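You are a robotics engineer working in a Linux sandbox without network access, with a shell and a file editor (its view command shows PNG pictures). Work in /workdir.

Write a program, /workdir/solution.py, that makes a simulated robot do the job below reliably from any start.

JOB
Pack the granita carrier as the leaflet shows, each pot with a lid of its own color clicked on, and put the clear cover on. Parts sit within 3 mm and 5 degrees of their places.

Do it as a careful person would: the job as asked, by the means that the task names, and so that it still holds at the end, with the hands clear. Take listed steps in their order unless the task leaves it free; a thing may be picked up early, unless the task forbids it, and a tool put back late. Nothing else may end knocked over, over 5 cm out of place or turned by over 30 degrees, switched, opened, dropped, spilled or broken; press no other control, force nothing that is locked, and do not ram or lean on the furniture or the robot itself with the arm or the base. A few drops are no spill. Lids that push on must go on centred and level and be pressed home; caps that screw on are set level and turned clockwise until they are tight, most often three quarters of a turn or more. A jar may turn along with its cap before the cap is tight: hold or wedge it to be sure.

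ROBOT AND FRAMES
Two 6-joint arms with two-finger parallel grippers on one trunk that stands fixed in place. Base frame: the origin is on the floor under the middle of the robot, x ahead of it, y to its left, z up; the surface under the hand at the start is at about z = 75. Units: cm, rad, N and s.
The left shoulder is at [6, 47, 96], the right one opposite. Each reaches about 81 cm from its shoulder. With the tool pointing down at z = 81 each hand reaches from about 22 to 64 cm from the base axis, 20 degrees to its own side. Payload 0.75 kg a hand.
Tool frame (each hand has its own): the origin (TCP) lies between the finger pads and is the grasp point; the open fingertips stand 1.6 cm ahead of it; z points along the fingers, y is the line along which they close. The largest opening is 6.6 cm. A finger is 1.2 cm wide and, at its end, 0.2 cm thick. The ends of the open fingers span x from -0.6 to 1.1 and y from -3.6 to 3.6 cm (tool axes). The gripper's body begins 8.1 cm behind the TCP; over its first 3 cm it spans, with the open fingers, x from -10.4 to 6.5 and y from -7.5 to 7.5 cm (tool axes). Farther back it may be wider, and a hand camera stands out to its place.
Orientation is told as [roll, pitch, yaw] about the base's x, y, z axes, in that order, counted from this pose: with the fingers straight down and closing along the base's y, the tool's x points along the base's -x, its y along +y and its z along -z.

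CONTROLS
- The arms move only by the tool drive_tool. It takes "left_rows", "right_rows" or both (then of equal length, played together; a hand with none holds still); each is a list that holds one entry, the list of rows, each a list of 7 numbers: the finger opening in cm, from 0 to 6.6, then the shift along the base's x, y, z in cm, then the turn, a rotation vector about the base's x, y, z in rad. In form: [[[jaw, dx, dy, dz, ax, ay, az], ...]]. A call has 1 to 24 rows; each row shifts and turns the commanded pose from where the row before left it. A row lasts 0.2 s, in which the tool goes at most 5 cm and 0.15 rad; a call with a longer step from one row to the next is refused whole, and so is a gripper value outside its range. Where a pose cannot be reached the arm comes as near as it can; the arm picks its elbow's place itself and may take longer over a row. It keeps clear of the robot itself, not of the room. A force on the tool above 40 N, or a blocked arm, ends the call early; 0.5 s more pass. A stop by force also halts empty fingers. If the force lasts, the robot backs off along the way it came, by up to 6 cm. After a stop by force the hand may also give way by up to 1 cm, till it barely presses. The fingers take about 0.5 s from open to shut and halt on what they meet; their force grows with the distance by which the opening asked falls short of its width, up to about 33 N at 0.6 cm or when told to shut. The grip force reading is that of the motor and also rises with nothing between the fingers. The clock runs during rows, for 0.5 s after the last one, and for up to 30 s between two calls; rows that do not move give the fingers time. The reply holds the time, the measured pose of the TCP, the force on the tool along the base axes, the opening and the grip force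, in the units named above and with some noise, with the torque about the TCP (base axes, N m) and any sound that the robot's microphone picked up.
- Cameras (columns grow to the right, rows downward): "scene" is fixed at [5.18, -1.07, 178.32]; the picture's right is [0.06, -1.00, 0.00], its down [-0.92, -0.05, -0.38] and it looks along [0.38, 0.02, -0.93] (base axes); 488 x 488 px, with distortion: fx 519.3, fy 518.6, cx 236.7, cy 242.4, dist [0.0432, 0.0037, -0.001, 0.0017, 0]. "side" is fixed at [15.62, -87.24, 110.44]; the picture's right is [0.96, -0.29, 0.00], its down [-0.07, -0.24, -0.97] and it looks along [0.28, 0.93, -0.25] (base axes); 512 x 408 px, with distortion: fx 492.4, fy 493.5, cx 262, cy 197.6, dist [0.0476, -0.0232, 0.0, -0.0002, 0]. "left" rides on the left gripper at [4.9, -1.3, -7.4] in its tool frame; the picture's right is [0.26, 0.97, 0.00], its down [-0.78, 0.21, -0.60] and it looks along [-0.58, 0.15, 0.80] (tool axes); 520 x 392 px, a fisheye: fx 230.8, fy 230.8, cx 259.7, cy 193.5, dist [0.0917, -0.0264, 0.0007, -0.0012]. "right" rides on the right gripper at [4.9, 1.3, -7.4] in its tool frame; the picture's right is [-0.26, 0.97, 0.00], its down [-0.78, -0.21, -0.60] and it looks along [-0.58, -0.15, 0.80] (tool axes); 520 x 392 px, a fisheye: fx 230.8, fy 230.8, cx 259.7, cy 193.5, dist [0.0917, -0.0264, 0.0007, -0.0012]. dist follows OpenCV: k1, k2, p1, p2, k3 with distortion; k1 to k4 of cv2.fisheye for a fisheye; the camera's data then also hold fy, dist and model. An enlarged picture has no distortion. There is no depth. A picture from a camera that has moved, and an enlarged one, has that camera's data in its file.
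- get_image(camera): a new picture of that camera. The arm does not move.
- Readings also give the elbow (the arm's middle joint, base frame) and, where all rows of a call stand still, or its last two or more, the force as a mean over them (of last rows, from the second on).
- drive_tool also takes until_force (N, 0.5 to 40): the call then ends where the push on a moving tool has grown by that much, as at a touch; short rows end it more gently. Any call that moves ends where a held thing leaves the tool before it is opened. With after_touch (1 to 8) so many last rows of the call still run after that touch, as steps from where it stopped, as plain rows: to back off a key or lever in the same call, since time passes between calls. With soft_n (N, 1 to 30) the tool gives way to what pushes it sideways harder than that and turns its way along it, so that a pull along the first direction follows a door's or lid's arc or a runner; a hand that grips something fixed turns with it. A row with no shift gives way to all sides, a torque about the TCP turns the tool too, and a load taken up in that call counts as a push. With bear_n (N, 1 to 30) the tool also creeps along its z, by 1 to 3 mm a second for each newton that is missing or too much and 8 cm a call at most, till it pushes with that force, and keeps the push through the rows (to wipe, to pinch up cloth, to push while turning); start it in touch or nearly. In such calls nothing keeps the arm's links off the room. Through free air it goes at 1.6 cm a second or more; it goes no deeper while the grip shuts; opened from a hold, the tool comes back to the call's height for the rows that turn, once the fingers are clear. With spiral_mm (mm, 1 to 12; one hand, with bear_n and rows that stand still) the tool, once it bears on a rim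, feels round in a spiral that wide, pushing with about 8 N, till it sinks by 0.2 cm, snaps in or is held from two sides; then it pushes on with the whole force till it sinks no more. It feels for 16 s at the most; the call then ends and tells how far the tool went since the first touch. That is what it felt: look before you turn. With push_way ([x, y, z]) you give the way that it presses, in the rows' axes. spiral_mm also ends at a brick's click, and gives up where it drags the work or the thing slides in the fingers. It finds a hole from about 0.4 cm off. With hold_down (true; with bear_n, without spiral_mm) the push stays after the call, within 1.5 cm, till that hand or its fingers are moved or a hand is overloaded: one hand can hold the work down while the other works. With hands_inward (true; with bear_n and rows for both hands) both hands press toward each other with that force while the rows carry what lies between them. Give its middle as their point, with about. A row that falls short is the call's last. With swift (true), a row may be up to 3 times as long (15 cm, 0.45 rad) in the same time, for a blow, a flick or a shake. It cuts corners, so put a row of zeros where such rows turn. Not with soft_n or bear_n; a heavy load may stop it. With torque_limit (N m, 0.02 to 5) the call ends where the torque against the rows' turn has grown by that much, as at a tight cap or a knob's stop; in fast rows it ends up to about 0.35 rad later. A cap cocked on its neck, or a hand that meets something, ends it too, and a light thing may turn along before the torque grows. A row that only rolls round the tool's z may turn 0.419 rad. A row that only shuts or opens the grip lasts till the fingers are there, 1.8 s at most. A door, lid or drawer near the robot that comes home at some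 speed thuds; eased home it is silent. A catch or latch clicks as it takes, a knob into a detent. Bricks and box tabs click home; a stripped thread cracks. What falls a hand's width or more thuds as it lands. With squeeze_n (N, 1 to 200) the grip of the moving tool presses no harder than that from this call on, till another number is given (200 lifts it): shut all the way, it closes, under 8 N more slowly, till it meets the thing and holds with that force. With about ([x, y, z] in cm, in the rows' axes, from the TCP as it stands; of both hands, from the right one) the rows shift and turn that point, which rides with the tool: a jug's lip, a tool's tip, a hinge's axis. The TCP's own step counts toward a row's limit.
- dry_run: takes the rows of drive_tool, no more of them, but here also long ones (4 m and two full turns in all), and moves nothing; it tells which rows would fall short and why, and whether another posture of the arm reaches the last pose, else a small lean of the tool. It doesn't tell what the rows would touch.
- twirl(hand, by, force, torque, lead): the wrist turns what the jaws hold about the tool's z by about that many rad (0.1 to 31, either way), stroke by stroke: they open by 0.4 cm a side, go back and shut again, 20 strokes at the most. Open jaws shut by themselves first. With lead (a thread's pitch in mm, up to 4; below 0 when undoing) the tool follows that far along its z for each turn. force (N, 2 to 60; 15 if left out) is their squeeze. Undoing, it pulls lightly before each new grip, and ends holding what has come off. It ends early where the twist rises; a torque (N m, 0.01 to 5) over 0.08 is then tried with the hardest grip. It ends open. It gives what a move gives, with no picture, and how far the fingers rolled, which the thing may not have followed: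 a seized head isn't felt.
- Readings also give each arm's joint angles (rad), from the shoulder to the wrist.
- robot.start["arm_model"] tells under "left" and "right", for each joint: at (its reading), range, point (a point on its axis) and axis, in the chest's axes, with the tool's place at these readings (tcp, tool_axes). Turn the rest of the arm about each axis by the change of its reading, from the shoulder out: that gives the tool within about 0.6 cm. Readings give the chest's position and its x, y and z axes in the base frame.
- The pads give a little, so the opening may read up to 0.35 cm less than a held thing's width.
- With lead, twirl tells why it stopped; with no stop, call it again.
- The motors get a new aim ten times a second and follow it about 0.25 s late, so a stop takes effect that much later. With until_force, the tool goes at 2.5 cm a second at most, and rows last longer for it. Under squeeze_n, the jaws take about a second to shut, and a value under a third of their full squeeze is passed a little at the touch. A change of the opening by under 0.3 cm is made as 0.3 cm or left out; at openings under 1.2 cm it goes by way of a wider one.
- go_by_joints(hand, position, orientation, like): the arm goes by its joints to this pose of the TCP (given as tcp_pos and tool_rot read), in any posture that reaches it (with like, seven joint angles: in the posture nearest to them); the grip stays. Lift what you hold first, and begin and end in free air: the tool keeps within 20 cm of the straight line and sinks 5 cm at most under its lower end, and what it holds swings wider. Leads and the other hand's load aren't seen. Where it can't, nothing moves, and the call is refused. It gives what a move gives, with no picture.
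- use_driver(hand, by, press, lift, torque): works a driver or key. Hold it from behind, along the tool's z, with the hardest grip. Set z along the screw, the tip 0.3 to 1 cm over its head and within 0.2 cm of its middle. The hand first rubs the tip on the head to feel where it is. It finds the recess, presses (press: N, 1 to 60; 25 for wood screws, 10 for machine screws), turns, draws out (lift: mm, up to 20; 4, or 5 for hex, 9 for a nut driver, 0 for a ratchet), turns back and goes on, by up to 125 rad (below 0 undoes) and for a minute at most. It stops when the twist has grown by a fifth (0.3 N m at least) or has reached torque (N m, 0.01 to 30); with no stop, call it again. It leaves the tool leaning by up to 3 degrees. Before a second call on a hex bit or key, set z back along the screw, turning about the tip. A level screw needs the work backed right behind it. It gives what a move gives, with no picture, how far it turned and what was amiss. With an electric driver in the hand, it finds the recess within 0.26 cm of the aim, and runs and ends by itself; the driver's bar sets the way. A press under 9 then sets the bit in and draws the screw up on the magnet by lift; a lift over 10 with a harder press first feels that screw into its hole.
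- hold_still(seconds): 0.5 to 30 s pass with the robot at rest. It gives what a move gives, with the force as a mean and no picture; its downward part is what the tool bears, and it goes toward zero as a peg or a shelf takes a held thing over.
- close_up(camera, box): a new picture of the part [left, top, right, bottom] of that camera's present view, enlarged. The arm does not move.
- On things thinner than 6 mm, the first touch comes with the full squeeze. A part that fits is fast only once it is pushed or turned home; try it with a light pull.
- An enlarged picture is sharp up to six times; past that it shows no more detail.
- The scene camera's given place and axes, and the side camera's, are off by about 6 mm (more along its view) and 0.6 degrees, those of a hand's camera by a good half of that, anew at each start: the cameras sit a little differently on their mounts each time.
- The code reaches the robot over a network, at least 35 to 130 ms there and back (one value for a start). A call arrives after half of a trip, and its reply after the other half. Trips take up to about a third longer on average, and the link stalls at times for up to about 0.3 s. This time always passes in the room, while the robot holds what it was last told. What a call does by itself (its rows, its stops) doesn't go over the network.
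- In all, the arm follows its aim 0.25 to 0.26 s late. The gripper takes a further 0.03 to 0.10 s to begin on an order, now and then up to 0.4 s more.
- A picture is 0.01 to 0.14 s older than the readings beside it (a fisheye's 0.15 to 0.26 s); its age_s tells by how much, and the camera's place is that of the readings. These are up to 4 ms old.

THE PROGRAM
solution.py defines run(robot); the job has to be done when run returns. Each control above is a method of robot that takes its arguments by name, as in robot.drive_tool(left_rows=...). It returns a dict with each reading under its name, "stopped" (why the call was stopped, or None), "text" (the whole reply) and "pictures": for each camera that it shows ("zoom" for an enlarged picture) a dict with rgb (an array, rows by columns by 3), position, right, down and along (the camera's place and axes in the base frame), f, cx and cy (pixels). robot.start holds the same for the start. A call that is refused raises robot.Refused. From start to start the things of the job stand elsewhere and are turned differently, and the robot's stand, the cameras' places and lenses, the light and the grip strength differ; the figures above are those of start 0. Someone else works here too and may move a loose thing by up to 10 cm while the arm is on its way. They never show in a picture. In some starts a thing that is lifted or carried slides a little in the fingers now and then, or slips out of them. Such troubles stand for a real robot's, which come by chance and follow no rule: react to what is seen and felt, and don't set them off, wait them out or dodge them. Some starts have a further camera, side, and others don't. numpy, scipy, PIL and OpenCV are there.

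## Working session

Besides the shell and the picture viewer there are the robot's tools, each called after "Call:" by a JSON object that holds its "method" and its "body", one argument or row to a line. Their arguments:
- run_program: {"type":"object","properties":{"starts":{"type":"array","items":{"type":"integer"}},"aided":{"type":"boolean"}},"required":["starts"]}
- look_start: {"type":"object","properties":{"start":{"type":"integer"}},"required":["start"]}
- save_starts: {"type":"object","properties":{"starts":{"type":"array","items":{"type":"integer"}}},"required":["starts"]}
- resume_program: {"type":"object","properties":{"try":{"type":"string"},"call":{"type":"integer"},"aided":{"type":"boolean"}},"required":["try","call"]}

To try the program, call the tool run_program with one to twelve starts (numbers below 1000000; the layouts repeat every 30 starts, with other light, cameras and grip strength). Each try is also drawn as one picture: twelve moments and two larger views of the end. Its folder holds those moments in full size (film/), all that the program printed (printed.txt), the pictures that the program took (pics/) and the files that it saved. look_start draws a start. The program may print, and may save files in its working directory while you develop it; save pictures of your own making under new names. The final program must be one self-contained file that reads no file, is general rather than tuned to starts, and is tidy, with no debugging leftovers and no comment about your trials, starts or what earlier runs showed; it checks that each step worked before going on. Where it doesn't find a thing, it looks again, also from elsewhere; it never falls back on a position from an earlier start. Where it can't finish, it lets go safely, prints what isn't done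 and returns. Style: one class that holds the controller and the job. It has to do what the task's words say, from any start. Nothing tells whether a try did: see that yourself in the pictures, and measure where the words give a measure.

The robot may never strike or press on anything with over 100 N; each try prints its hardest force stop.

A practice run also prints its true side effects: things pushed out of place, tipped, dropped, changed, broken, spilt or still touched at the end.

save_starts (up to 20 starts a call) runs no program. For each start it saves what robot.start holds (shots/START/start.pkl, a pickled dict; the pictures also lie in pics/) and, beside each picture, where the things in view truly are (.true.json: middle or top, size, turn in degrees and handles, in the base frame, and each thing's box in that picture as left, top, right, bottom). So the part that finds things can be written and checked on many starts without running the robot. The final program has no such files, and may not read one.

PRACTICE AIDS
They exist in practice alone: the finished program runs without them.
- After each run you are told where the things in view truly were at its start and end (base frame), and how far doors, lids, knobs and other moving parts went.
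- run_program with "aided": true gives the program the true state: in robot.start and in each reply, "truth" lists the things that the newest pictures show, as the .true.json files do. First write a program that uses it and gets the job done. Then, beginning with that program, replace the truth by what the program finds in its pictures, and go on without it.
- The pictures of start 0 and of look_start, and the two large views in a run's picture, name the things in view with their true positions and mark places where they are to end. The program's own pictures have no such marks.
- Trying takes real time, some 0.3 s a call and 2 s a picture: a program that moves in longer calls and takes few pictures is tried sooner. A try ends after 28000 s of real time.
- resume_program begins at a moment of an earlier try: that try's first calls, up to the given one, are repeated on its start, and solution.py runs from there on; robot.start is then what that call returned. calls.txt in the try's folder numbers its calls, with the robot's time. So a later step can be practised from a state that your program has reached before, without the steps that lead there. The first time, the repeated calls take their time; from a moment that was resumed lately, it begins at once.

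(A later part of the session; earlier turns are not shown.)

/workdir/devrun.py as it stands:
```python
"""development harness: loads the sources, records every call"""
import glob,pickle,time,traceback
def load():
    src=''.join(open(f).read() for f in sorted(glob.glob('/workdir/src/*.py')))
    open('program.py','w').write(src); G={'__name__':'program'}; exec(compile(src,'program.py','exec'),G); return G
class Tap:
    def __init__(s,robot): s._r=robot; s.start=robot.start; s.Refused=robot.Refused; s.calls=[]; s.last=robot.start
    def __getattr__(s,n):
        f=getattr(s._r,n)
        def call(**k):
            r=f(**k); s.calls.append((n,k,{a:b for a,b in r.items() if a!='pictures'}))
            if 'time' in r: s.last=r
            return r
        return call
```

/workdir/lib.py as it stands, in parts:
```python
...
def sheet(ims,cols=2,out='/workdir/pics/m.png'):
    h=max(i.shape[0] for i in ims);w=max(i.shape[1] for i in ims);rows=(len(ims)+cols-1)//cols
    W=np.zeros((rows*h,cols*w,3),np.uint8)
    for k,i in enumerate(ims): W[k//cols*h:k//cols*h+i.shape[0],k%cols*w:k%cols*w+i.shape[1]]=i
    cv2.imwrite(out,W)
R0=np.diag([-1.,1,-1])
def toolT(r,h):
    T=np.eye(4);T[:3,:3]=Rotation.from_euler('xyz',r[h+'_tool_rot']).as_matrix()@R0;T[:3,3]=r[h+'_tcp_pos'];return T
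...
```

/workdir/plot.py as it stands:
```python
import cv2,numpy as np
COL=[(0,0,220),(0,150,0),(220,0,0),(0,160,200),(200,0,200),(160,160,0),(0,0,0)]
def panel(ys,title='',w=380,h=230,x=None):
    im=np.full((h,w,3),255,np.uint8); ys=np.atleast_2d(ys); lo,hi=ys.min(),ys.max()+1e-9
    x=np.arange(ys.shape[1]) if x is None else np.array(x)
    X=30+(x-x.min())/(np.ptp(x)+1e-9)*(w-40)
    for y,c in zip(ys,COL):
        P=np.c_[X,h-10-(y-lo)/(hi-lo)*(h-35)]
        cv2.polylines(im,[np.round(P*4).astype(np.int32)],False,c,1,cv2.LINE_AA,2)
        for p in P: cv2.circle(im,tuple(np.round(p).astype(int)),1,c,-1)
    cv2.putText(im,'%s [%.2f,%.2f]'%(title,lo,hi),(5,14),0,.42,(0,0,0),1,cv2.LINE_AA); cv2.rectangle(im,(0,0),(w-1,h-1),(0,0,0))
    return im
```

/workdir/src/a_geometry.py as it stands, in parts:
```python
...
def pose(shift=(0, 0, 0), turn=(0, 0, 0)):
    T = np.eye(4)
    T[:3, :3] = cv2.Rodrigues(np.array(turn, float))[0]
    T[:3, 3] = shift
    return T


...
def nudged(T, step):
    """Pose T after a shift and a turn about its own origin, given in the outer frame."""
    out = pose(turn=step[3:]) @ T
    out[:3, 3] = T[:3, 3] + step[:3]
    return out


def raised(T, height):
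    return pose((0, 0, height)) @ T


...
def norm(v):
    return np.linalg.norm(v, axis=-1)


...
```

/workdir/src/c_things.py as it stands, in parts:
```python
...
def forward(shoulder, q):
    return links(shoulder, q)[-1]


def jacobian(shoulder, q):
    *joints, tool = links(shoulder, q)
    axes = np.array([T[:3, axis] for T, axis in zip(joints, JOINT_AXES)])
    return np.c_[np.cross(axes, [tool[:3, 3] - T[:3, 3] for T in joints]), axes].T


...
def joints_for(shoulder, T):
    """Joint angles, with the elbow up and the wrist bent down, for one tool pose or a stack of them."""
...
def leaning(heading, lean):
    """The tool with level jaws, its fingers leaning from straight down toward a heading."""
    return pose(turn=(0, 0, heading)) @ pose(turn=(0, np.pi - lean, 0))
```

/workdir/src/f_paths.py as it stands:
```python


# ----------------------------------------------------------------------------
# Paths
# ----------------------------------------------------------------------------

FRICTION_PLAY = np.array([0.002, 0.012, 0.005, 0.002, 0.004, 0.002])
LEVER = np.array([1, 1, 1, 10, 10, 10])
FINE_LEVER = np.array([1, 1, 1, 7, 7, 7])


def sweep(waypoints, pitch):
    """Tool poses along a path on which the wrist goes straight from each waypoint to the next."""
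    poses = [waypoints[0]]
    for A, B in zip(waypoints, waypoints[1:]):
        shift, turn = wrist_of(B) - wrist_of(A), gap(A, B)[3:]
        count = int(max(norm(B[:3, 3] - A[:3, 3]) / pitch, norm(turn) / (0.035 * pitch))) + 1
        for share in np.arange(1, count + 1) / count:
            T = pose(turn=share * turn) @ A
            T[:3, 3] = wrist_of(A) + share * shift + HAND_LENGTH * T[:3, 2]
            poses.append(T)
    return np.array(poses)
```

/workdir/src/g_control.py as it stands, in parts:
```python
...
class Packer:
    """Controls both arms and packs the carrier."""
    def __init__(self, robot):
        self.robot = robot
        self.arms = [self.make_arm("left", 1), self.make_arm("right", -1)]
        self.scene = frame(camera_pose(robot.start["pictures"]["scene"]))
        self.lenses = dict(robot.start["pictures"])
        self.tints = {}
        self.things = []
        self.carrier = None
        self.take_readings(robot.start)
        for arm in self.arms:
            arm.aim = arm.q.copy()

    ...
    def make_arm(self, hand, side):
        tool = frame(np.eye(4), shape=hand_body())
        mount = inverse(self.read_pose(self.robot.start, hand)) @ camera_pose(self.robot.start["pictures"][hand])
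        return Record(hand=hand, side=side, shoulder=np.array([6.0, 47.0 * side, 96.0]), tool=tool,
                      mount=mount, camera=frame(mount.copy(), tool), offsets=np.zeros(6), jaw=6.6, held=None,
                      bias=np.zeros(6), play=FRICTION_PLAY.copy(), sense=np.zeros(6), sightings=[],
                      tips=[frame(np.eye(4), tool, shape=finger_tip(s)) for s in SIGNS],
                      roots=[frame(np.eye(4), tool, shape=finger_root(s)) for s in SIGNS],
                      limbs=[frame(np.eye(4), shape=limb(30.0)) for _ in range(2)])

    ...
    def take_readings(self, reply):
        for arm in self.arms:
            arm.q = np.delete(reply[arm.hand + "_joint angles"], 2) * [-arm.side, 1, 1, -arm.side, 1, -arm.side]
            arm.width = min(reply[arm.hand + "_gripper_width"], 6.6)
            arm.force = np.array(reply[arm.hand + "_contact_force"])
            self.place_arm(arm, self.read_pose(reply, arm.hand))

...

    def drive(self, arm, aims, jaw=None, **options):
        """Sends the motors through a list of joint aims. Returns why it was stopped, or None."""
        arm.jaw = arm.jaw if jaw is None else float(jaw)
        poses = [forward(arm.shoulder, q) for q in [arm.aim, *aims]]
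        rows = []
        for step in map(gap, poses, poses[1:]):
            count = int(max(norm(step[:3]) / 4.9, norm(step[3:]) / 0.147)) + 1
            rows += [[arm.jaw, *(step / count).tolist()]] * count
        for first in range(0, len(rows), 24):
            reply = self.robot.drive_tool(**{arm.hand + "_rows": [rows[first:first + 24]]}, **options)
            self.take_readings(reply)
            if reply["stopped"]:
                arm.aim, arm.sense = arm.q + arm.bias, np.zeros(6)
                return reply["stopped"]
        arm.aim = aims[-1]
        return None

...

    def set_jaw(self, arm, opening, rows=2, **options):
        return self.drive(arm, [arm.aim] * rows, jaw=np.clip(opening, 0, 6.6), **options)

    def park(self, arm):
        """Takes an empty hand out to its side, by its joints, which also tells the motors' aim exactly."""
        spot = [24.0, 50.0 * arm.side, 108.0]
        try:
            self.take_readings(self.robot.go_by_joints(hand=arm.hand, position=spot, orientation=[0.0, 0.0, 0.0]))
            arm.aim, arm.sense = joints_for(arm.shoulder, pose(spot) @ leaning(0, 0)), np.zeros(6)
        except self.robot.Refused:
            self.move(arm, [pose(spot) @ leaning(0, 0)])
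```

View /workdir/pics/m.png

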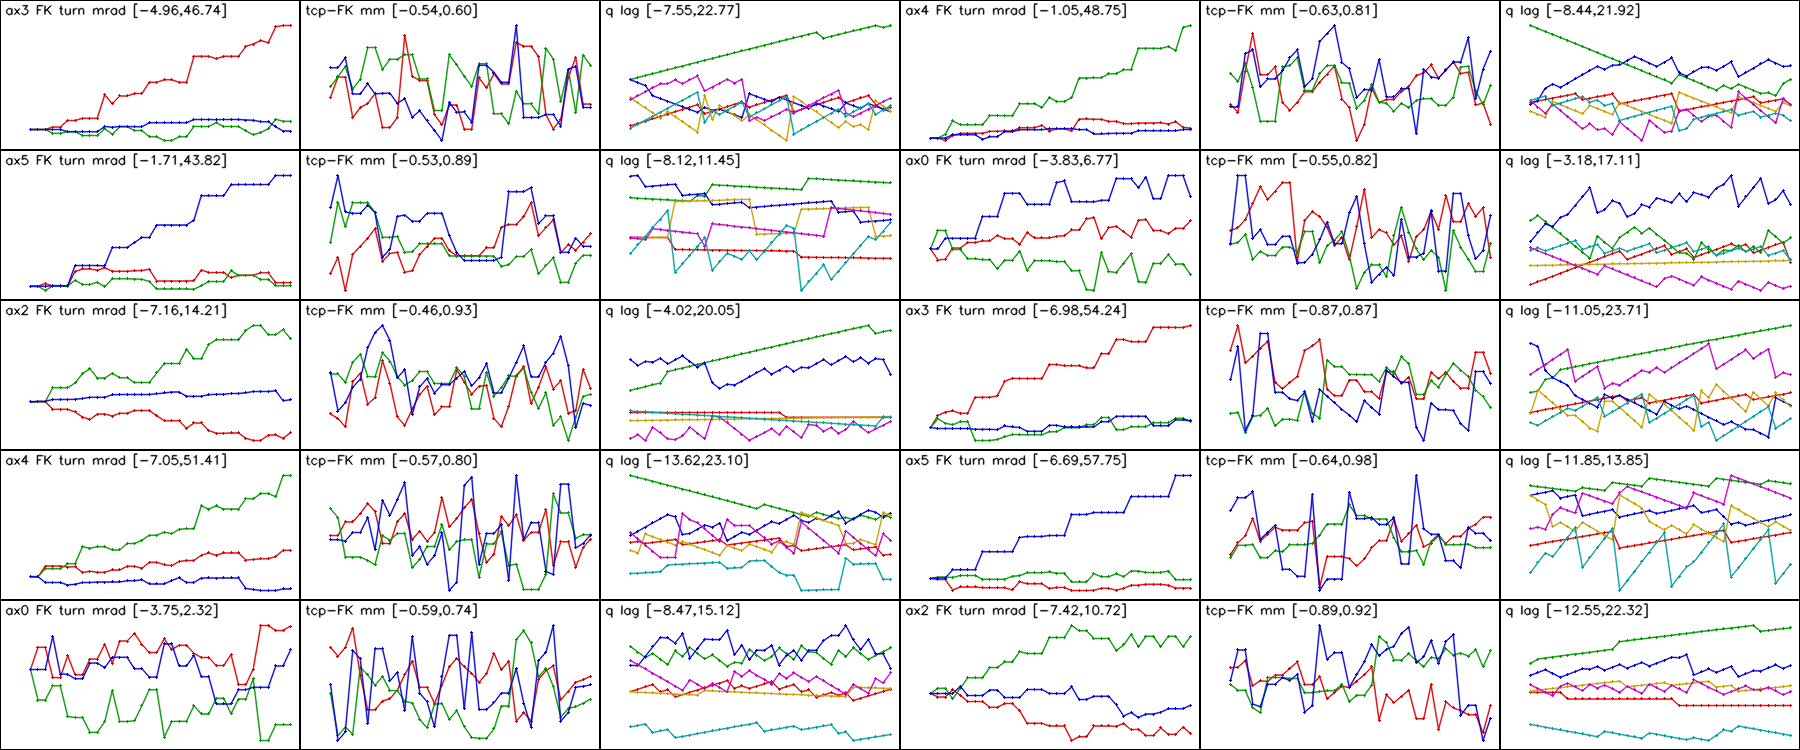

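```bash
cd /workdir && cat > t16.py <<'EOF'
import pickle
from lib import *
L=pickle.load(open('runs/009_start5/log.pkl','rb')); sh=np.array([6,-47,96.])
C=np.array([c for _,c,_ in L]); Q=np.array([np.delete(r['right_joint angles'],2) for _,_,r in L])
def score(Cq):
    A=joints_for(sh,Cq); tot=[]
    for j in (3,4,5):
        best=9
        for play in (0,.001,.002,.003,.004):
            e=[]
            for s in (slice(0,180),slice(180,360)):
                x=A[s,j][0]; out=[]
                for a in A[s,j]: x=np.clip(x,a-play,a+play); out.append(x)
                d=Q[s,j]-out; e.append(d-d.mean())
            best=min(best,np.std(np.concatenate(e)))
        tot.append(best*1e3)
    return np.array(tot)
print('none',score(C))
res=[]
G=Rotation.create_group('O').as_matrix()
for gi,g in enumerate(G):
    R=Rotation.from_matrix(C[:,:3,:3]@g)
    for name in('rotvec','quat','xyz','ZXZ','XYZ','mat'):
        for st in(.01,.005,.02):
            rd=lambda v:np.round(v/st)*st
            if name=='rotvec': R2=Rotation.from_rotvec(rd(R.as_rotvec()))
            elif name=='quat': R2=Rotation.from_quat(rd(R.as_quat()))
            elif name=='mat': R2=Rotation.from_matrix(rd(R.as_matrix()))
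            else: R2=Rotation.from_euler(name,rd(R.as_euler(name)))
            Cq=C.copy(); Cq[:,:3,:3]=R2.as_matrix()@g.T; s=score(Cq); res.append((s.sum(),name,st,g.round().astype(int).tolist(),s))
for r in sorted(res,key=lambda r:r[0])[:8]: print(r)
EOF
python3 -W ignore t16.py
```

```text
none [2.936 3.321 3.066]
(np.float64(9.289586408604317), 'rotvec', 0.005, [[-1, 0, 0], [0, 0, 1], [0, 1, 0]], array([3.201, 3.224, 2.865]))
(np.float64(9.300879364951161), 'rotvec', 0.005, [[0, 0, 1], [0, -1, 0], [1, 0, 0]], array([3.135, 3.133, 3.034]))
(np.float64(9.395443777003997), 'rotvec', 0.005, [[0, 0, -1], [-1, 0, 0], [0, 1, 0]], array([2.975, 3.348, 3.073]))
(np.float64(9.512825739938933), 'xyz', 0.005, [[0, 0, -1], [0, 1, 0], [1, 0, 0]], array([2.962, 3.536, 3.015]))
(np.float64(9.550850682332293), 'xyz', 0.005, [[0, -1, 0], [0, 0, -1], [1, 0, 0]], array([2.962, 3.536, 3.053]))
(np.float64(9.559009924648102), 'mat', 0.005, [[0, 1, 0], [0, 0, -1], [-1, 0, 0]], array([2.936, 3.554, 3.069]))
(np.float64(9.559009924648109), 'mat', 0.005, [[0, -1, 0], [0, 0, -1], [1, 0, 0]], array([2.936, 3.554, 3.069]))
(np.float64(9.559009924648116), 'mat', 0.005, [[0, 1, 0], [0, 0, 1], [1, 0, 0]], array([2.936, 3.554, 3.069]))
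```

```bash
cd /workdir && cat > t17.py <<'EOF'
import pickle
from lib import *
L=pickle.load(open('runs/009_start5/log.pkl','rb')); sh=np.array([6,-47,96.])
C=np.array([c for _,c,_ in L]); Q=np.array([np.delete(r['right_joint angles'],2) for _,_,r in L]); A=joints_for(sh,C)
np.set_printoptions(precision=1)
for s in (72,252):
  print(Q[s])
  for i in range(s,s+36,1): print(((A[i]-Q[s])*1e3),np.round((Q[i]-Q[s])*1e3).astype(int),L[i][2]['right_tcp_pos'],np.round(np.array(L[i][2]['right_tool_rot'])*1e3).astype(int),np.round(Rotation.from_matrix(C[i][:3,:3]@R0).as_euler('xyz')*1e3,1))
EOF
python3 t17.py
```

```text
[0.5 0.2 1.7 0.1 1.3 0.5]
[ -1.   -7.7 -11.4  -0.8  -0.8   1.8] [0 0 0 0 0 0] [39.74, -24.92, 94.08] [45 74  4] [53.9 57.6  1.1]
[ -0.9  -7.6 -11.5  -0.8  -0.7   0.3] [0 0 0 0 0 0] [39.76, -24.87, 94.12] [45 74  4] [53.9 57.6  2.6]
[ -0.9  -7.5 -11.6  -0.9  -0.5  -1.1] [ 0  0 -2  0  0  0] [39.77, -24.87, 94.13] [45 74  4] [53.9 57.6  4.1]
[ -0.9  -7.4 -11.7  -0.9  -0.4  -2.6] [ 0  0 -2  0  2  0] [39.78, -24.86, 94.13] [45 74  4] [53.9 57.6  5.6]
[ -0.9  -7.4 -11.8  -0.9  -0.3  -4. ] [ 0  0 -2  0  2  0] [39.79, -24.86, 94.13] [45 74  4] [53.9 57.6  7.1]
[ -0.9  -7.3 -11.9  -1.   -0.1  -5.5] [ 0  0 -2  0  2  0] [39.8, -24.86, 94.14] [45 74  2] [53.9 57.6  8.6]
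[ -0.9  -7.2 -12.   -1.    0.   -7. ] [ -2   0  -2   6   2 -12] [39.8, -24.84, 94.14] [50 75 12] [53.9 57.6 10.1]
[ -0.8  -7.2 -12.1  -1.1   0.2  -8.4] [ -2   0  -4   6   2 -12] [39.81, -24.84, 94.14] [50 75 12] [53.9 57.6 11.6]
[ -0.8  -7.1 -12.2  -1.1   0.3  -9.9] [ -2   0  -4   6   2 -12] [39.82, -24.84, 94.15] [50 75 12] [53.9 57.6 13.1]
[ -0.8  -7.  -12.3  -1.1   0.5 -11.4] [ -2   1  -4   6   2 -12] [39.82, -24.84, 94.15] [50 75 12] [53.9 57.6 14.6]
[ -0.8  -6.9 -12.4  -1.2   0.6 -12.8] [ -2   1  -4   6   0 -12] [39.83, -24.84, 94.15] [50 75 12] [53.9 57.6 16.1]
[ -0.8  -6.9 -12.5  -1.2   0.7 -14.3] [ -2   3  -6   6   4 -19] [39.81, -24.85, 94.12] [49 77 19] [53.9 57.6 17.6]
[ -0.8  -6.8 -12.6  -1.3   0.9 -15.8] [ -2   3  -6   6   4 -19] [39.83, -24.84, 94.12] [49 77 19] [53.9 57.6 19.1]
[ -0.7  -6.7 -12.7  -1.3   1.  -17.2] [ -2   3  -6   6   4 -19] [39.84, -24.84, 94.13] [49 77 19] [53.9 57.6 20.6]
[ -0.7  -6.7 -12.8  -1.3   1.2 -18.7] [ -2   3  -6   6   4 -21] [39.85, -24.84, 94.13] [51 76 19] [53.9 57.6 22.1]
[ -0.7  -6.6 -12.9  -1.4   1.3 -20.2] [ -2   3  -6   6   4 -23] [39.85, -24.84, 94.13] [51 76 21] [53.9 57.6 23.6]
[ -0.7  -6.5 -13.   -1.4   1.5 -21.6] [ -2   3  -7   6   4 -23] [39.86, -24.84, 94.13] [51 76 21] [53.9 57.6 25.1]
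[ -0.7  -6.5 -13.1  -1.4   1.6 -23.1] [ -2   3  -7   0   4 -26] [39.91, -24.94, 94.1] [45 73 28] [53.9 57.6 26.6]
[ -0.7  -6.4 -13.2  -1.5   1.7 -24.6] [ -2   3  -7   0   4 -26] [39.91, -24.94, 94.09] [47 73 28] [53.9 57.6 28.1]
[ -0.6  -6.3 -13.3  -1.5   1.9 -26. ] [ -2   3  -7   0   4 -26] [39.91, -24.94, 94.09] [46 73 28] [53.9 57.6 29.6]
[ -0.6  -6.2 -13.4  -1.6   2.  -27.5] [ -2   3  -7   0   4 -26] [39.91, -24.94, 94.09] [46 73 28] [53.9 57.6 31.1]
[ -0.6  -6.2 -13.5  -1.6   2.2 -29. ] [ -2   3  -7   0   4 -26] [39.92, -24.94, 94.09] [46 73 28] [53.9 57.6 32.6]
[ -0.6  -6.1 -13.6  -1.6   2.3 -30.4] [ -2   3  -7   0   4 -28] [39.92, -24.94, 94.09] [46 73 28] [53.9 57.6 34.1]
[ -0.6  -6.  -13.7  -1.7   2.4 -31.9] [ -3   3  -7   4   4 -40] [39.93, -24.92, 94.1] [51 75 38] [53.9 57.6 35.6]
[ -0.6  -6.  -13.8  -1.7   2.6 -33.3] [ -3   5  -7   4   4 -40] [39.93, -24.92, 94.1] [51 75 38] [53.9 57.6 37.1]
[ -0.5  -5.9 -13.9  -1.8   2.7 -34.8] [ -3   5  -7   4   4 -40] [39.93, -24.91, 94.1] [51 75 38] [53.9 57.6 38.6]
[ -0.5  -5.8 -14.   -1.8   2.9 -36.3] [ -3   5  -7   4   4 -40] [39.94, -24.91, 94.1] [51 75 38] [53.9 57.6 40.1]
[ -0.5  -5.7 -14.1  -1.9   3.  -37.7] [ -3   5  -7   4   9 -44] [39.87, -24.95, 94.11] [49 79 42] [53.9 57.6 41.6]
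[ -0.5  -5.7 -14.2  -1.9   3.2 -39.2] [ -3   5  -9   4   9 -44] [39.88, -24.95, 94.12] [49 77 42] [53.9 57.6 43.1]
[ -0.5  -5.6 -14.3  -1.9   3.3 -40.7] [ -3   5  -9   4   9 -44] [39.89, -24.94, 94.13] [49 77 42] [53.9 57.6 44.6]
[ -0.4  -5.5 -14.4  -2.    3.4 -42.1] [ -3   5  -9   4   9 -44] [39.9, -24.93, 94.13] [49 77 42] [53.9 57.6 46.1]
[ -0.4  -5.5 -14.5  -2.    3.6 -43.6] [ -3   5 -11   4   9 -44] [39.91, -24.93, 94.14] [49 77 42] [53.9 57.6 47.6]
[ -0.4  -5.4 -14.6  -2.1   3.7 -45.1] [ -3   5 -11   4   9 -44] [39.92, -24.93, 94.14] [49 77 42] [53.9 57.6 49.1]
[ -0.4  -5.3 -14.7  -2.1   3.9 -46.5] [ -3   5 -11  -1   9 -46] [39.96, -24.99, 94.15] [45 75 45] [53.9 57.6 50.6]
[ -0.4  -5.3 -14.8  -2.1   4.  -48. ] [ -3   5 -11  -1   9 -46] [39.97, -24.98, 94.14] [45 75 45] [53.9 57.6 52.1]
[ -0.4  -5.2 -14.9  -2.2   4.1 -49.4] [ -3   5 -11  -1   9 -46] [39.98, -24.98, 94.14] [45 75 45] [53.9 57.6 53.6]
[ 0.6  0.5  1.3  0.3  0.9 -0.4]
[  1.8 -11.5  -9.5  -9.4  -1.9   7.8] [0 0 0 0 0 0] [49.86, -9.86, 94.41] [  94 -499  859] [  81.5 -518.2  862.7]
[  1.5 -11.3  -9.8  -8.4  -1.3   5.6] [0 0 0 0 1 0] [49.86, -9.85, 94.42] [  94 -499  859] [  81.5 -518.2  864.2]
[  1.2 -11.1 -10.1  -7.4  -0.8   3.5] [0 0 0 0 1 0] [49.87, -9.85, 94.42] [  94 -499  859] [  81.5 -518.2  865.7]
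[  0.9 -10.9 -10.5  -6.4  -0.2   1.3] [ 0  0  0 -4  5 -3] [49.86, -9.93, 94.38] [  89 -496  866] [  81.5 -518.2  867.2]
[  0.6 -10.7 -10.8  -5.4   0.4  -0.9] [ 0  0 -2 -2  7 -3] [49.82, -9.91, 94.38] [  91 -494  864] [  81.5 -518.2  868.7]
[  0.3 -10.5 -11.1  -4.4   0.9  -3. ] [ 0  0 -2 -2  7 -3] [49.83, -9.91, 94.39] [  91 -494  864] [  81.5 -518.2  870.2]
[  0.1 -10.3 -11.5  -3.4   1.5  -5.2] [ 0  0 -2 -2  7 -3] [49.84, -9.9, 94.4] [  93 -494  864] [  81.5 -518.2  871.7]
[ -0.2 -10.1 -11.8  -2.4   2.1  -7.4] [  0   1  -7   1  12 -14] [49.83, -9.83, 94.44] [  89 -496  874] [  81.5 -518.2  873.2]
[ -0.5  -9.9 -12.2  -1.4   2.7  -9.5] [  0   1  -7   1  12 -14] [49.83, -9.82, 94.44] [  91 -496  874] [  81.5 -518.2  874.7]
[ -0.8  -9.7 -12.5  -0.4   3.3 -11.7] [  0   1  -7   1  12 -14] [49.83, -9.82, 94.43] [  91 -496  874] [  81.5 -518.2  876.2]
[ -1.1  -9.5 -12.9   0.5   3.9 -13.8] [  0   1  -7   1  12 -14] [49.84, -9.82, 94.43] [  91 -496  874] [  81.5 -518.2  877.7]
[ -1.4  -9.3 -13.2   1.5   4.4 -16. ] [  0   3  -7   1  12 -14] [49.84, -9.82, 94.43] [  91 -496  874] [  81.5 -518.2  879.2]
[ -1.6  -9.1 -13.6   2.5   5.  -18.2] [ -4   3  -9  12  15 -30] [49.8, -9.84, 94.39] [  94 -494  883] [  81.5 -518.2  880.7]
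[ -1.9  -8.9 -13.9   3.5   5.6 -20.3] [ -4   3  -9  12  17 -30] [49.81, -9.84, 94.39] [  94 -494  883] [  81.5 -518.2  882.2]
[ -2.2  -8.7 -14.3   4.4   6.2 -22.5] [ -4   3  -9  12  17 -30] [49.81, -9.84, 94.39] [  94 -494  883] [  81.5 -518.2  883.7]
[ -2.5  -8.4 -14.6   5.4   6.8 -24.6] [ -4   3  -9  12  17 -30] [49.81, -9.84, 94.39] [  94 -494  883] [  81.5 -518.2  885.2]
[ -2.8  -8.2 -15.    6.4   7.4 -26.7] [ -4   5  -9  10  17 -30] [49.82, -9.84, 94.39] [  94 -494  883] [  81.5 -518.2  886.7]
[ -3.1  -8.  -15.3   7.4   8.  -28.9] [ -4   5 -10  10  17 -30] [49.83, -9.84, 94.39] [  94 -494  883] [  81.5 -518.2  888.2]
[ -3.3  -7.8 -15.7   8.3   8.6 -31. ] [ -4   5 -10  10  17 -30] [49.84, -9.84, 94.39] [  94 -494  883] [  81.5 -518.2  889.7]
[ -3.6  -7.6 -16.1   9.3   9.2 -33.2] [ -4   5 -10  12  17 -44] [49.84, -9.82, 94.4] [  87 -496  897] [  81.5 -518.2  891.2]
[ -3.9  -7.4 -16.4  10.2   9.8 -35.3] [ -4   5 -10  12  17 -44] [49.85, -9.82, 94.39] [  87 -496  897] [  81.5 -518.2  892.7]
[ -4.2  -7.1 -16.8  11.2  10.4 -37.4] [ -4   5 -10  12  17 -44] [49.85, -9.82, 94.39] [  87 -496  897] [  81.5 -518.2  894.2]
[ -4.5  -6.9 -17.1  12.2  11.1 -39.5] [ -4   5 -10  15  21 -45] [49.79, -9.84, 94.38] [  91 -494  897] [  81.5 -518.2  895.7]
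[ -4.8  -6.7 -17.5  13.1  11.7 -41.7] [ -4   5 -12  15  21 -45] [49.8, -9.83, 94.39] [  91 -494  897] [  81.5 -518.2  897.2]
[ -5.   -6.5 -17.9  14.1  12.3 -43.8] [ -4   5 -12  15  21 -45] [49.81, -9.83, 94.39] [  91 -494  897] [  81.5 -518.2  898.7]
[ -5.3  -6.3 -18.3  15.   12.9 -45.9] [ -4   7 -12  15  21 -45] [49.82, -9.83, 94.4] [  91 -494  897] [  81.5 -518.2  900.2]
[ -5.6  -6.  -18.6  16.   13.5 -48. ] [ -4   7 -14  15  21 -45] [49.83, -9.82, 94.4] [  91 -494  897] [  81.5 -518.2  901.7]
[ -5.9  -5.8 -19.   16.9  14.1 -50.2] [ -7   7 -16  24  28 -59] [49.8, -9.83, 94.45] [  94 -494  906] [  81.5 -518.2  903.2]
[ -6.2  -5.6 -19.4  17.8  14.8 -52.3] [ -7   7 -16  24  28 -59] [49.81, -9.82, 94.45] [  94 -494  906] [  81.5 -518.2  904.7]
[ -6.4  -5.4 -19.8  18.8  15.4 -54.4] [ -7   7 -17  24  28 -59] [49.82, -9.82, 94.45] [  94 -494  906] [  81.5 -518.2  906.2]
[ -6.7  -5.1 -20.1  19.7  16.  -56.5] [ -7   7 -17  24  28 -59] [49.83, -9.82, 94.45] [  94 -494  906] [  81.5 -518.2  907.7]
[ -7.   -4.9 -20.5  20.7  16.7 -58.6] [ -7   7 -17  24  28 -59] [49.83, -9.82, 94.44] [  94 -494  906] [  81.5 -518.2  909.2]
[ -7.3  -4.7 -20.9  21.6  17.3 -60.7] [ -7   8 -17  24  28 -59] [49.84, -9.82, 94.44] [  94 -494  906] [  81.5 -518.2  910.7]
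[ -7.5  -4.4 -21.3  22.5  17.9 -62.8] [ -7   8 -17  26  28 -73] [49.83, -9.8, 94.44] [  87 -496  920] [  81.5 -518.2  912.2]
[ -7.8  -4.2 -21.7  23.5  18.6 -64.9] [ -7   8 -17  26  28 -73] [49.84, -9.8, 94.44] [  89 -496  920] [  81.5 -518.2  913.7]
[ -8.1  -4.  -22.   24.4  19.2 -67. ] [ -7   8 -17  26  28 -73] [49.84, -9.8, 94.43] [  89 -496  920] [  81.5 -518.2  915.2]
```

```bash
cd /workdir && python3 - <<'EOF'
s=open('src/g_control.py').read()
a=s.index('    def drive(self'); b=s.index('    def set_jaw')
s=s[:a]+'''    def drive(self, arm, poses, jaw=None, **options):
        """Sends the motors' aim through tool poses. Returns why it was stopped, or None."""
        arm.jaw = arm.jaw if jaw is None else float(jaw)
        rows = []
        for step in map(gap, [arm.aim, *poses], poses):
            count = int(max(norm(step[:3]) / 4.9, norm(step[3:]) / 0.147)) + 1
            rows += [[arm.jaw, *(step / count).tolist()]] * count
        for first in range(0, len(rows), 24):
            reply = self.robot.drive_tool(**{arm.hand + "_rows": [rows[first:first + 24]]}, **options)
            self.take_readings(reply)
            if reply["stopped"]:
                arm.aim = forward(arm.shoulder, arm.q + arm.bias)
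                return reply["stopped"]
        arm.aim = poses[-1]
        return None

    @staticmethod
    def lag(arm):
        return joints_for(arm.shoulder, arm.aim) - arm.q

    def note_lag(self, arm, sense):
        """A joint rests anywhere within its friction's play round the bias, and at the edge if it has just moved."""
        lag = self.lag(arm)
        arm.bias = np.where(sense, lag - sense * arm.play, np.clip(arm.bias, lag - arm.play, lag + arm.play))

    def move(self, arm, waypoints, speed=3.0, **options):
        """Moves the tool through poses, by at most so many cm a row, leading each joint by its lag."""
        path = joints_for(arm.shoulder, sweep([arm.tool.T, *waypoints], speed)) - arm.offsets
        start, slack, aims = arm.q, self.lag(arm) - arm.bias, []
        for previous, q in zip(path, path[1:]):
            slack = np.clip(slack + 30 * (q - previous), -arm.play, arm.play)
            aims.append(forward(arm.shoulder, q + arm.bias + slack))
        stopped = self.drive(arm, aims + aims[-1:], **options)
        if not stopped:
            recent = arm.q - start if len(path) < 4 else path[-1] - path[-3]
            self.note_lag(arm, np.where(abs(recent) > 0.003, np.sign(recent), 0))
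        return stopped

    def nudge(self, arm, shift, point=PAD, **options):
        """Shifts a point of the tool a little. The aim is not turned, since the motors take turns in coarse steps."""
        J = jacobian(arm.shoulder, arm.q)
        lead = np.linalg.solve(J.T @ J + 1e-4 * np.eye(6), J[:3].T)
        effect = J[:3] + np.cross(J[3:].T, arm.tool.T[:3, :3] @ point).T
        start, slack, step = arm.q, self.lag(arm) - arm.bias, np.zeros(3)
        for _ in range(60):
            pull = slack + lead @ step
            step += 0.6 * (shift - effect @ (pull - np.clip(pull, -arm.play, arm.play)))
        stopped = self.drive(arm, [pose(step) @ arm.aim] * 2, **options)
        if not stopped:
            moved = arm.q - start
            sense = np.where((abs(moved) > 0.0012) & (moved * (lead @ step) > 0), np.sign(moved), 0)
            crossed = sense * slack < -0.6 * arm.play
            seen = (sense * (lead @ step - moved) + arm.play + sense * slack) / 2
            arm.play = np.clip(np.where(crossed, 0.7 * arm.play + 0.3 * seen, arm.play), 0.4 * FRICTION_PLAY, 2 * FRICTION_PLAY)
            self.note_lag(arm, sense)
        return stopped

'''+s[b:]
s=s.replace("arm.aim = arm.q.copy()","arm.aim = forward(arm.shoulder, arm.q)")
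s=s.replace("arm.aim, arm.sense = joints_for(arm.shoulder, pose(spot) @ leaning(0, 0)), np.zeros(6)","arm.aim = pose(spot) @ leaning(0, 0)")
s=s.replace("bias=np.zeros(6), play=FRICTION_PLAY.copy(), sense=np.zeros(6),","bias=SAG.copy(), play=FRICTION_PLAY.copy(),")
open('src/g_control.py','w').write(s)
s=open('src/f_paths.py').read()
s=s.replace("FRICTION_PLAY = np.array([0.002, 0.012, 0.005, 0.002, 0.004, 0.002])","FRICTION_PLAY = np.array([0.002, 0.012, 0.005, 0.002, 0.003, 0.002])\nSAG = np.array([0, -0.016, -0.008, 0, 0, 0])")
open('src/f_paths.py','w').write(s)
EOF
cat > solution.py <<'EOF'
import sys; sys.path.insert(0,'/workdir')
import devrun,pickle
def run(robot):
    globals().update(devrun.load()); tap=devrun.Tap(robot); P=Packer(tap); rng=np.random.default_rng(0); out=open('log.txt','w')
    np.set_printoptions(precision=3,suppress=True,linewidth=170)
    for arm in P.arms: P.park(arm)
    arm=P.arms[1]
    def err(T): return gap(arm.tool.T@pose(PAD),T@pose(PAD))
    def fmt(e): return '%.2f %.2f %.1f'%(norm(e[:2])*10,e[2]*10,norm(e[3:])/DEG)
    for p,az,th in(((50,-10,92),.7,.45),((55,-5,92),1.57,.8),((38,-20,92),0,0),((56,-2,92),.7,.75)):
        T0=pose(p)@leaning(az,th); P.move(arm,[raised(T0,4),raised(T0,1.5)],1.5); print('arrive',gap(arm.tool.T,raised(T0,1.5)),arm.q,file=out)
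        for k in range(4):
            T=nudged(T0,np.r_[rng.normal(0,.15,3),rng.normal(0,.01,3)]); es=[]
            P.move(arm,[raised(T,1.5),raised(T,.8)]); es.append(fmt(err(raised(T,.8)))); P.move(arm,[raised(T,.4)]); es.append(fmt(err(raised(T,.4))))
            for it in range(7):
                G=raised(T,-.25*it); P.nudge(arm,err(G)[:3]); es.append(fmt(err(G)))
            print(' | '.join(es),(arm.play*1e3).round(0),(arm.bias*1e3).round(0),file=out)
            es=[]
            for it in range(3):
                G=nudged(G,np.r_[rng.normal(0,.1,2),0,0,0,0])
                for j in range(3): P.nudge(arm,err(G)[:3]); es.append(fmt(err(G)))
            print('   side',' | '.join(es),file=out)
    out.close(); pickle.dump(tap.calls,open('calls.pkl','wb'))
EOF
```

```text
(no output)
```

Call:
{"method": "run_program", "body": {
  "starts": [5]
}}

```text
start 5: the program ran to its end; ended at 311 s after 296 calls; force stops 0; side effects: none; picture: runs/010_start5/film.png
truly, at the start (base frame, cm): carrier base middle [51.3, -13.9, 77.1], turned -79.0 degrees; long divider middle [36.9, -13.0, 77.8], turned -90.0 degrees; short divider middle [32.1, -6.4, 77.8], turned -90.0 degrees; freezer pack middle [40.1, -31.5, 78.1], turned 172.0 degrees; short divider middle [32.1, -19.6, 77.8], turned -90.0 degrees; freezer pack middle [54.7, -30.8, 78.1], turned -5.0 degrees; spoon packet middle [33.5, -42.5, 77.8], turned 92.0 degrees; granita pot middle [60.7, 30.4, 77.7], turned -150.0 degrees; granita pot middle [59.3, 12.1, 77.7], turned 84.0 degrees; granita pot middle [74.6, 20.4, 77.7], turned -102.0 degrees; granita pot middle [49.7, 9.8, 77.7], turned -168.0 degrees; granita pot middle [50.1, 28.3, 77.7], turned -87.0 degrees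; granita pot middle [61.3, 22.6, 77.7], turned -68.0 degrees; carrier cover middle [49.5, -43.9, 79.3], turned -1.0 degrees; pot lid middle [49.0, 18.3, 75.8], turned 6.0 degrees; pot lid middle [29.7, 6.0, 75.8], turned 142.0 degrees
truly, at the end (base frame, cm): carrier base middle [51.3, -13.9, 77.1], turned -79.0 degrees; long divider middle [36.9, -13.0, 77.8], turned -90.0 degrees; short divider middle [32.1, -6.4, 77.8], turned -90.0 degrees; freezer pack middle [40.1, -31.5, 78.1], turned 172.0 degrees; short divider middle [32.1, -19.6, 77.8], turned -90.0 degrees; freezer pack middle [54.7, -30.8, 78.1], turned -5.0 degrees; spoon packet middle [33.5, -42.5, 77.8], turned 92.0 degrees; granita pot middle [60.7, 30.4, 77.7], turned -150.0 degrees; granita pot middle [59.3, 12.1, 77.7], turned 84.0 degrees; granita pot middle [74.6, 20.4, 77.7], turned -102.0 degrees; granita pot middle [49.7, 9.8, 77.7], turned -168.0 degrees; granita pot middle [50.1, 28.3, 77.7], turned -87.0 degrees; granita pot middle [61.3, 22.6, 77.7], turned -68.0 degrees; carrier cover middle [49.5, -43.9, 79.3], turned -1.0 degrees; pot lid middle [49.0, 18.3, 75.8], turned 6.0 degrees; pot lid middle [29.7, 6.0, 75.8], turned 142.0 degrees
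```

```bash
cd /workdir && cat runs/010_start5/log.txt
```

```text
arrive [-0.01   0.05   0.18  -0.003 -0.002  0.   ] [ 0.697  0.51   1.33   0.006  0.851 -0.005]
1.06 0.57 0.4 | 1.16 -1.24 0.2 | 0.58 -0.44 0.3 | 0.71 0.36 0.3 | 0.61 0.56 0.3 | 0.88 -0.74 0.3 | 1.00 0.46 0.1 | 1.00 -0.14 0.1 | 0.27 -0.14 0.1 [ 2. 12.  5.  2.  3.  2.] [  1. -17.  -9.   3.   1.   2.]
   side 1.18 1.07 0.3 | 0.99 0.27 0.3 | 0.73 -0.73 0.4 | 0.88 0.08 0.8 | 0.77 0.08 0.9 | 0.72 0.08 0.9 | 1.19 1.68 1.2 | 0.44 -0.52 1.1 | 0.96 -0.62 0.8
1.21 6.65 0.7 | 3.59 10.46 1.3 | 0.98 2.05 0.8 | 0.62 -2.36 0.4 | 0.37 -1.27 0.1 | 0.26 -0.07 0.3 | 0.44 0.53 0.3 | 0.26 0.73 0.2 | 0.16 -0.37 0.2 [ 2. 12.  7.  1.  3.  2.] [ -1. -19.  -7.  -0.  -5.  -0.]
   side 0.91 -0.87 0.2 | 1.16 1.03 0.3 | 0.72 0.03 0.3 | 0.08 0.03 0.3 | 0.11 0.03 0.3 | 0.32 -0.47 0.2 | 0.68 -0.36 0.3 | 0.70 0.44 0.5 | 0.23 0.14 0.5
1.29 0.69 0.3 | 2.72 16.31 1.5 | 0.34 0.42 2.1 | 1.50 -1.89 1.5 | 1.06 1.42 1.8 | 0.62 -0.18 1.9 | 1.21 -0.08 1.9 | 0.21 -0.48 2.2 | 0.49 0.22 1.9 [ 2. 12.  6.  1.  3.  2.] [ -1. -21.  -1.   0.  -8.   0.]
   side 0.47 0.42 1.9 | 0.49 0.12 2.2 | 0.40 -0.28 2.1 | 1.86 -0.18 2.0 | 0.78 0.43 2.5 | 0.63 0.33 2.5 | 0.11 -0.18 2.3 | 0.18 -0.28 2.4 | 0.08 -0.18 2.4
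2.49 6.99 0.5 | 1.47 6.10 0.9 | 0.56 0.30 1.2 | 0.59 0.10 1.3 | 0.35 -0.00 0.9 | 0.56 0.59 0.6 | 0.76 -0.21 0.5 | 0.27 -1.52 0.3 | 0.88 -0.52 0.3 [ 2. 12.  6.  1.  3.  1.] [ -0. -16. -10.  -1.  -2.   1.]
   side 0.38 0.19 0.6 | 0.45 0.19 0.6 | 0.87 -0.71 0.6 | 1.34 1.70 1.1 | 0.14 -0.10 0.9 | 0.12 -0.11 0.8 | 0.55 1.29 0.8 | 0.37 -1.01 0.7 | 0.53 -0.51 0.6
arrive [ 0.11   0.02   0.3    0.009 -0.006 -0.003] [ 0.516  0.858  0.842  0.761  1.123 -1.285]
0.96 0.32 0.4 | 1.78 2.15 0.3 | 0.87 -2.54 0.9 | 1.73 -1.34 0.8 | 1.68 -1.53 0.7 | 1.20 1.69 1.1 | 0.95 1.57 0.8 | 1.37 -3.74 0.8 | 0.53 -1.04 0.7 [ 2. 10.  7.  2.  3.  2.] [ -2. -17. -10.   6.   6.   1.]
   side 1.30 1.49 1.5 | 0.54 -1.43 1.0 | 0.52 -1.43 1.0 | 0.98 1.08 1.1 | 0.71 -5.44 0.9 | 0.61 -2.23 0.9 | 0.54 1.59 1.3 | 0.62 0.48 1.2 | 0.72 1.28 1.4
1.98 9.05 1.3 | 0.42 6.40 0.5 | 0.25 -0.19 0.3 | 1.27 -2.40 0.2 | 0.75 0.92 0.2 | 2.14 -8.22 0.9 | 2.36 4.90 0.4 | 1.69 -4.43 0.8 | 1.23 1.59 0.6 [2. 6. 7. 2. 3. 2.] [ -0. -15.  -8.   5.  -3.  -0.]
   side 1.67 -1.13 0.7 | 0.22 0.28 0.5 | 0.13 0.38 0.5 | 1.14 2.90 0.3 | 0.95 -1.12 0.5 | 0.81 -0.92 0.8 | 1.76 0.49 0.6 | 0.51 0.79 0.2 | 0.66 -0.82 0.4
1.15 5.95 0.8 | 0.72 8.27 0.7 | 0.69 0.87 1.1 | 0.46 -0.12 0.9 | 0.98 1.36 0.4 | 0.86 -3.35 0.3 | 1.52 2.15 0.2 | 1.70 -6.68 0.3 | 0.29 -0.16 0.2 [2. 5. 6. 2. 3. 3.] [ -1. -14.  -3.   6.  -5.  -5.]
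   side 2.09 1.34 0.3 | 1.55 -2.47 0.5 | 0.38 3.75 0.5 | 1.64 0.84 0.2 | 0.80 -0.46 0.3 | 0.81 -0.46 0.3 | 0.81 3.56 0.7 | 0.64 -1.04 0.7 | 0.32 0.26 0.7
2.34 8.32 0.9 | 3.10 -3.46 0.8 | 2.96 7.76 0.3 | 1.01 -0.06 0.9 | 0.97 -2.58 1.3 | 1.26 -2.79 1.4 | 0.57 -3.51 1.7 | 0.93 -0.01 1.8 | 0.44 -0.71 1.8 [2. 5. 5. 2. 2. 3.] [  1. -22.  -5.   8.  -4.  -4.]
   side 1.67 -3.73 2.1 | 1.20 -0.32 2.0 | 1.40 -0.22 1.9 | 1.14 -0.42 2.0 | 0.86 0.18 1.9 | 0.56 2.40 1.6 | 1.24 1.81 1.5 | 0.16 -0.70 1.7 | 0.19 -0.70 1.7
arrive [ 0.02  -0.09  -0.39  -0.014  0.003 -0.011] [0.699 0.254 1.646 0.009 1.231 0.684]
0.36 0.30 0.3 | 0.41 1.37 0.4 | 0.19 -0.83 0.4 | 0.99 -0.52 0.3 | 0.29 -0.03 0.4 | 0.48 -0.53 0.4 | 0.37 0.48 0.3 | 0.60 -0.03 0.3 | 0.42 0.47 0.4 [2. 5. 5. 2. 3. 3.] [  1. -12.  -4.   2.  -5.  -2.]
   side 0.78 0.26 0.6 | 0.67 0.26 0.6 | 0.96 1.34 0.9 | 1.06 0.44 1.1 | 0.59 -0.16 1.0 | 1.35 -1.45 0.8 | 1.31 -0.16 1.0 | 0.59 0.74 1.0 | 1.20 0.34 1.0
1.43 3.81 0.4 | 0.64 0.14 0.6 | 1.89 0.05 0.6 | 0.50 -1.33 0.8 | 0.53 -1.33 0.9 | 0.28 0.37 0.9 | 0.34 0.17 0.9 | 0.32 -1.03 0.9 | 0.35 1.07 0.9 [2. 5. 6. 2. 3. 2.] [  3. -11.  -2.   1.  -4.   4.]
   side 1.04 -0.04 0.7 | 0.64 0.26 0.7 | 1.02 1.64 0.6 | 0.74 -0.94 0.7 | 0.56 -0.84 0.6 | 0.33 0.05 0.5 | 1.77 0.55 0.6 | 0.52 -0.25 0.6 | 0.18 0.05 0.6
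0.87 3.09 0.5 | 2.89 4.57 0.9 | 0.53 -0.50 0.4 | 0.59 -0.72 0.6 | 0.45 1.59 0.3 | 0.51 -0.60 0.2 | 0.15 0.51 0.3 | 1.11 0.92 0.4 | 0.20 -0.10 0.3 [2. 5. 5. 1. 3. 2.] [ 1. -9. -7. -1. -2.  4.]
   side 1.31 0.00 0.3 | 0.52 0.89 0.4 | 1.00 0.88 0.5 | 0.73 -0.32 0.7 | 0.81 -0.22 0.7 | 0.89 0.18 0.5 | 0.38 1.17 0.7 | 0.48 -0.14 0.9 | 0.33 0.07 0.8
0.41 0.76 0.2 | 1.64 3.58 0.1 | 0.37 -0.24 0.6 | 0.48 -0.82 0.3 | 0.71 0.08 0.3 | 0.44 0.38 0.3 | 0.36 0.08 0.3 | 0.46 0.37 0.4 | 0.42 -0.22 0.3 [2. 5. 5. 1. 2. 2.] [ 0. -9. -6.  0. -2. -1.]
   side 0.40 -0.03 0.5 | 0.41 0.07 0.5 | 0.31 0.07 0.5 | 0.38 0.16 0.6 | 0.36 0.66 0.7 | 0.26 0.56 0.7 | 0.62 0.56 0.7 | 0.68 -0.84 0.6 | 0.61 -0.74 0.6
arrive [ 0.     0.15   0.22   0.006 -0.001  0.   ] [ 0.74   0.725  1.065 -0.053  0.607  0.071]
0.91 1.77 0.4 | 0.61 -0.87 0.3 | 1.27 -0.58 0.3 | 0.84 1.35 0.2 | 1.10 -1.05 0.2 | 0.35 -0.63 0.4 | 0.69 1.55 0.2 | 0.42 0.46 0.3 | 0.12 -0.13 0.3 [2. 5. 6. 1. 2. 1.] [  3.  -8. -16. -10.   2.  10.]
   side 0.17 -0.13 0.3 | 0.07 0.07 0.3 | 0.07 0.17 0.3 | 0.32 1.88 0.5 | 0.83 3.30 0.7 | 1.40 -1.32 0.5 | 1.74 2.31 0.9 | 1.00 3.63 1.1 | 0.99 0.53 1.2
1.47 2.27 0.7 | 1.27 2.52 0.4 | 1.53 -0.40 0.4 | 0.88 -2.72 0.6 | 0.90 -2.73 0.7 | 0.46 -4.15 1.1 | 0.40 0.85 1.1 | 0.74 -0.05 1.1 | 0.89 0.65 1.0 [2. 5. 6. 1. 3. 1.] [ -1. -13. -11.  -2.  -1.   1.]
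   side 1.02 -0.72 0.7 | 0.79 0.08 0.6 | 0.58 0.89 0.5 | 0.45 -1.83 0.8 | 1.05 -1.22 0.6 | 1.05 1.38 0.6 | 1.14 0.50 0.4 | 0.44 0.31 0.3 | 0.97 0.00 0.4
1.71 15.18 1.1 | 0.60 4.53 0.4 | 0.38 0.12 0.3 | 0.53 0.19 0.1 | 0.93 1.87 0.4 | 0.31 -3.55 0.6 | 1.30 -2.48 1.1 | 0.88 -2.90 1.3 | 0.68 -2.92 1.6 [2. 5. 6. 1. 3. 1.] [  2. -11. -10.  -4.   1.   6.]
   side 1.46 0.38 1.6 | 0.83 1.22 1.1 | 1.10 -0.19 1.3 | 0.65 -0.29 1.3 | 0.54 -0.18 1.1 | 0.40 0.02 1.1 | 1.51 5.97 0.5 | 1.41 -1.90 0.1 | 0.65 0.98 0.2
0.97 8.06 0.6 | 0.73 5.15 0.5 | 0.73 1.46 0.7 | 0.50 0.44 0.5 | 0.73 -0.17 0.4 | 0.78 -2.09 0.3 | 0.91 -3.40 0.4 | 0.61 -5.04 0.8 | 0.39 -4.17 1.2 [2. 5. 4. 2. 1. 3.] [  0. -13.  -5. -12. -10.  12.]
   side 1.70 -1.27 1.3 | 0.12 1.46 0.9 | 0.60 -0.54 0.9 | 1.07 -0.54 0.8 | 0.61 0.97 0.7 | 0.28 0.37 0.7 | 1.58 6.11 0.4 | 0.42 2.05 0.5 | 0.12 0.25 0.5
```

```bash
cd /workdir && cat > t18.py <<'EOF'
import pickle
from lib import *
from plot import panel
C=pickle.load(open('runs/010_start5/calls.pkl','rb')); sh=np.array([6,-47,96.])
cmd=pose((24,-50,108))@leaning(0,0); A=[];Q=[];K=[];t=[]
for n,k,r in C[2:]:
    for row in k['right_rows'][0]: cmd=nudged(cmd,np.array(row[1:]))
    q=np.delete(r['right_joint angles'],2); rd=toolT(r,'right')
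    for _ in range(2):
        J=jacobian(sh,q)*LEVER[:,None]*np.array([1,1,1,.5,.5,.5])[:,None]; e=gap(forward(sh,q),rd)*LEVER*[1,1,1,.5,.5,.5]; q=q+np.linalg.solve(J.T@J+100*np.eye(6),J.T@e)
    A.append(joints_for(sh,cmd)); Q.append(q); K.append(norm(np.array(k['right_rows'][0])[:,4:]).sum()<1e-9); t.append(r['time'])
A,Q,K=map(np.array,(A,Q,K)); ims=[]
for s in (slice(0,73),slice(73,146)):
  for j in range(5):
    ims.append(panel([(A[s,j]-Q[s,j])*1e3,np.clip(np.diff(Q[:,j],prepend=Q[0,j])[s]*1e3,-15,15),-20+2.*K[s]],'j%d lag(red) move(green)'%(j+1),800,190))
sheet([ims[k+5*c] for k in range(5) for c in range(2)],2)
EOF
python3 t18.py
```

```text
(no output)
```

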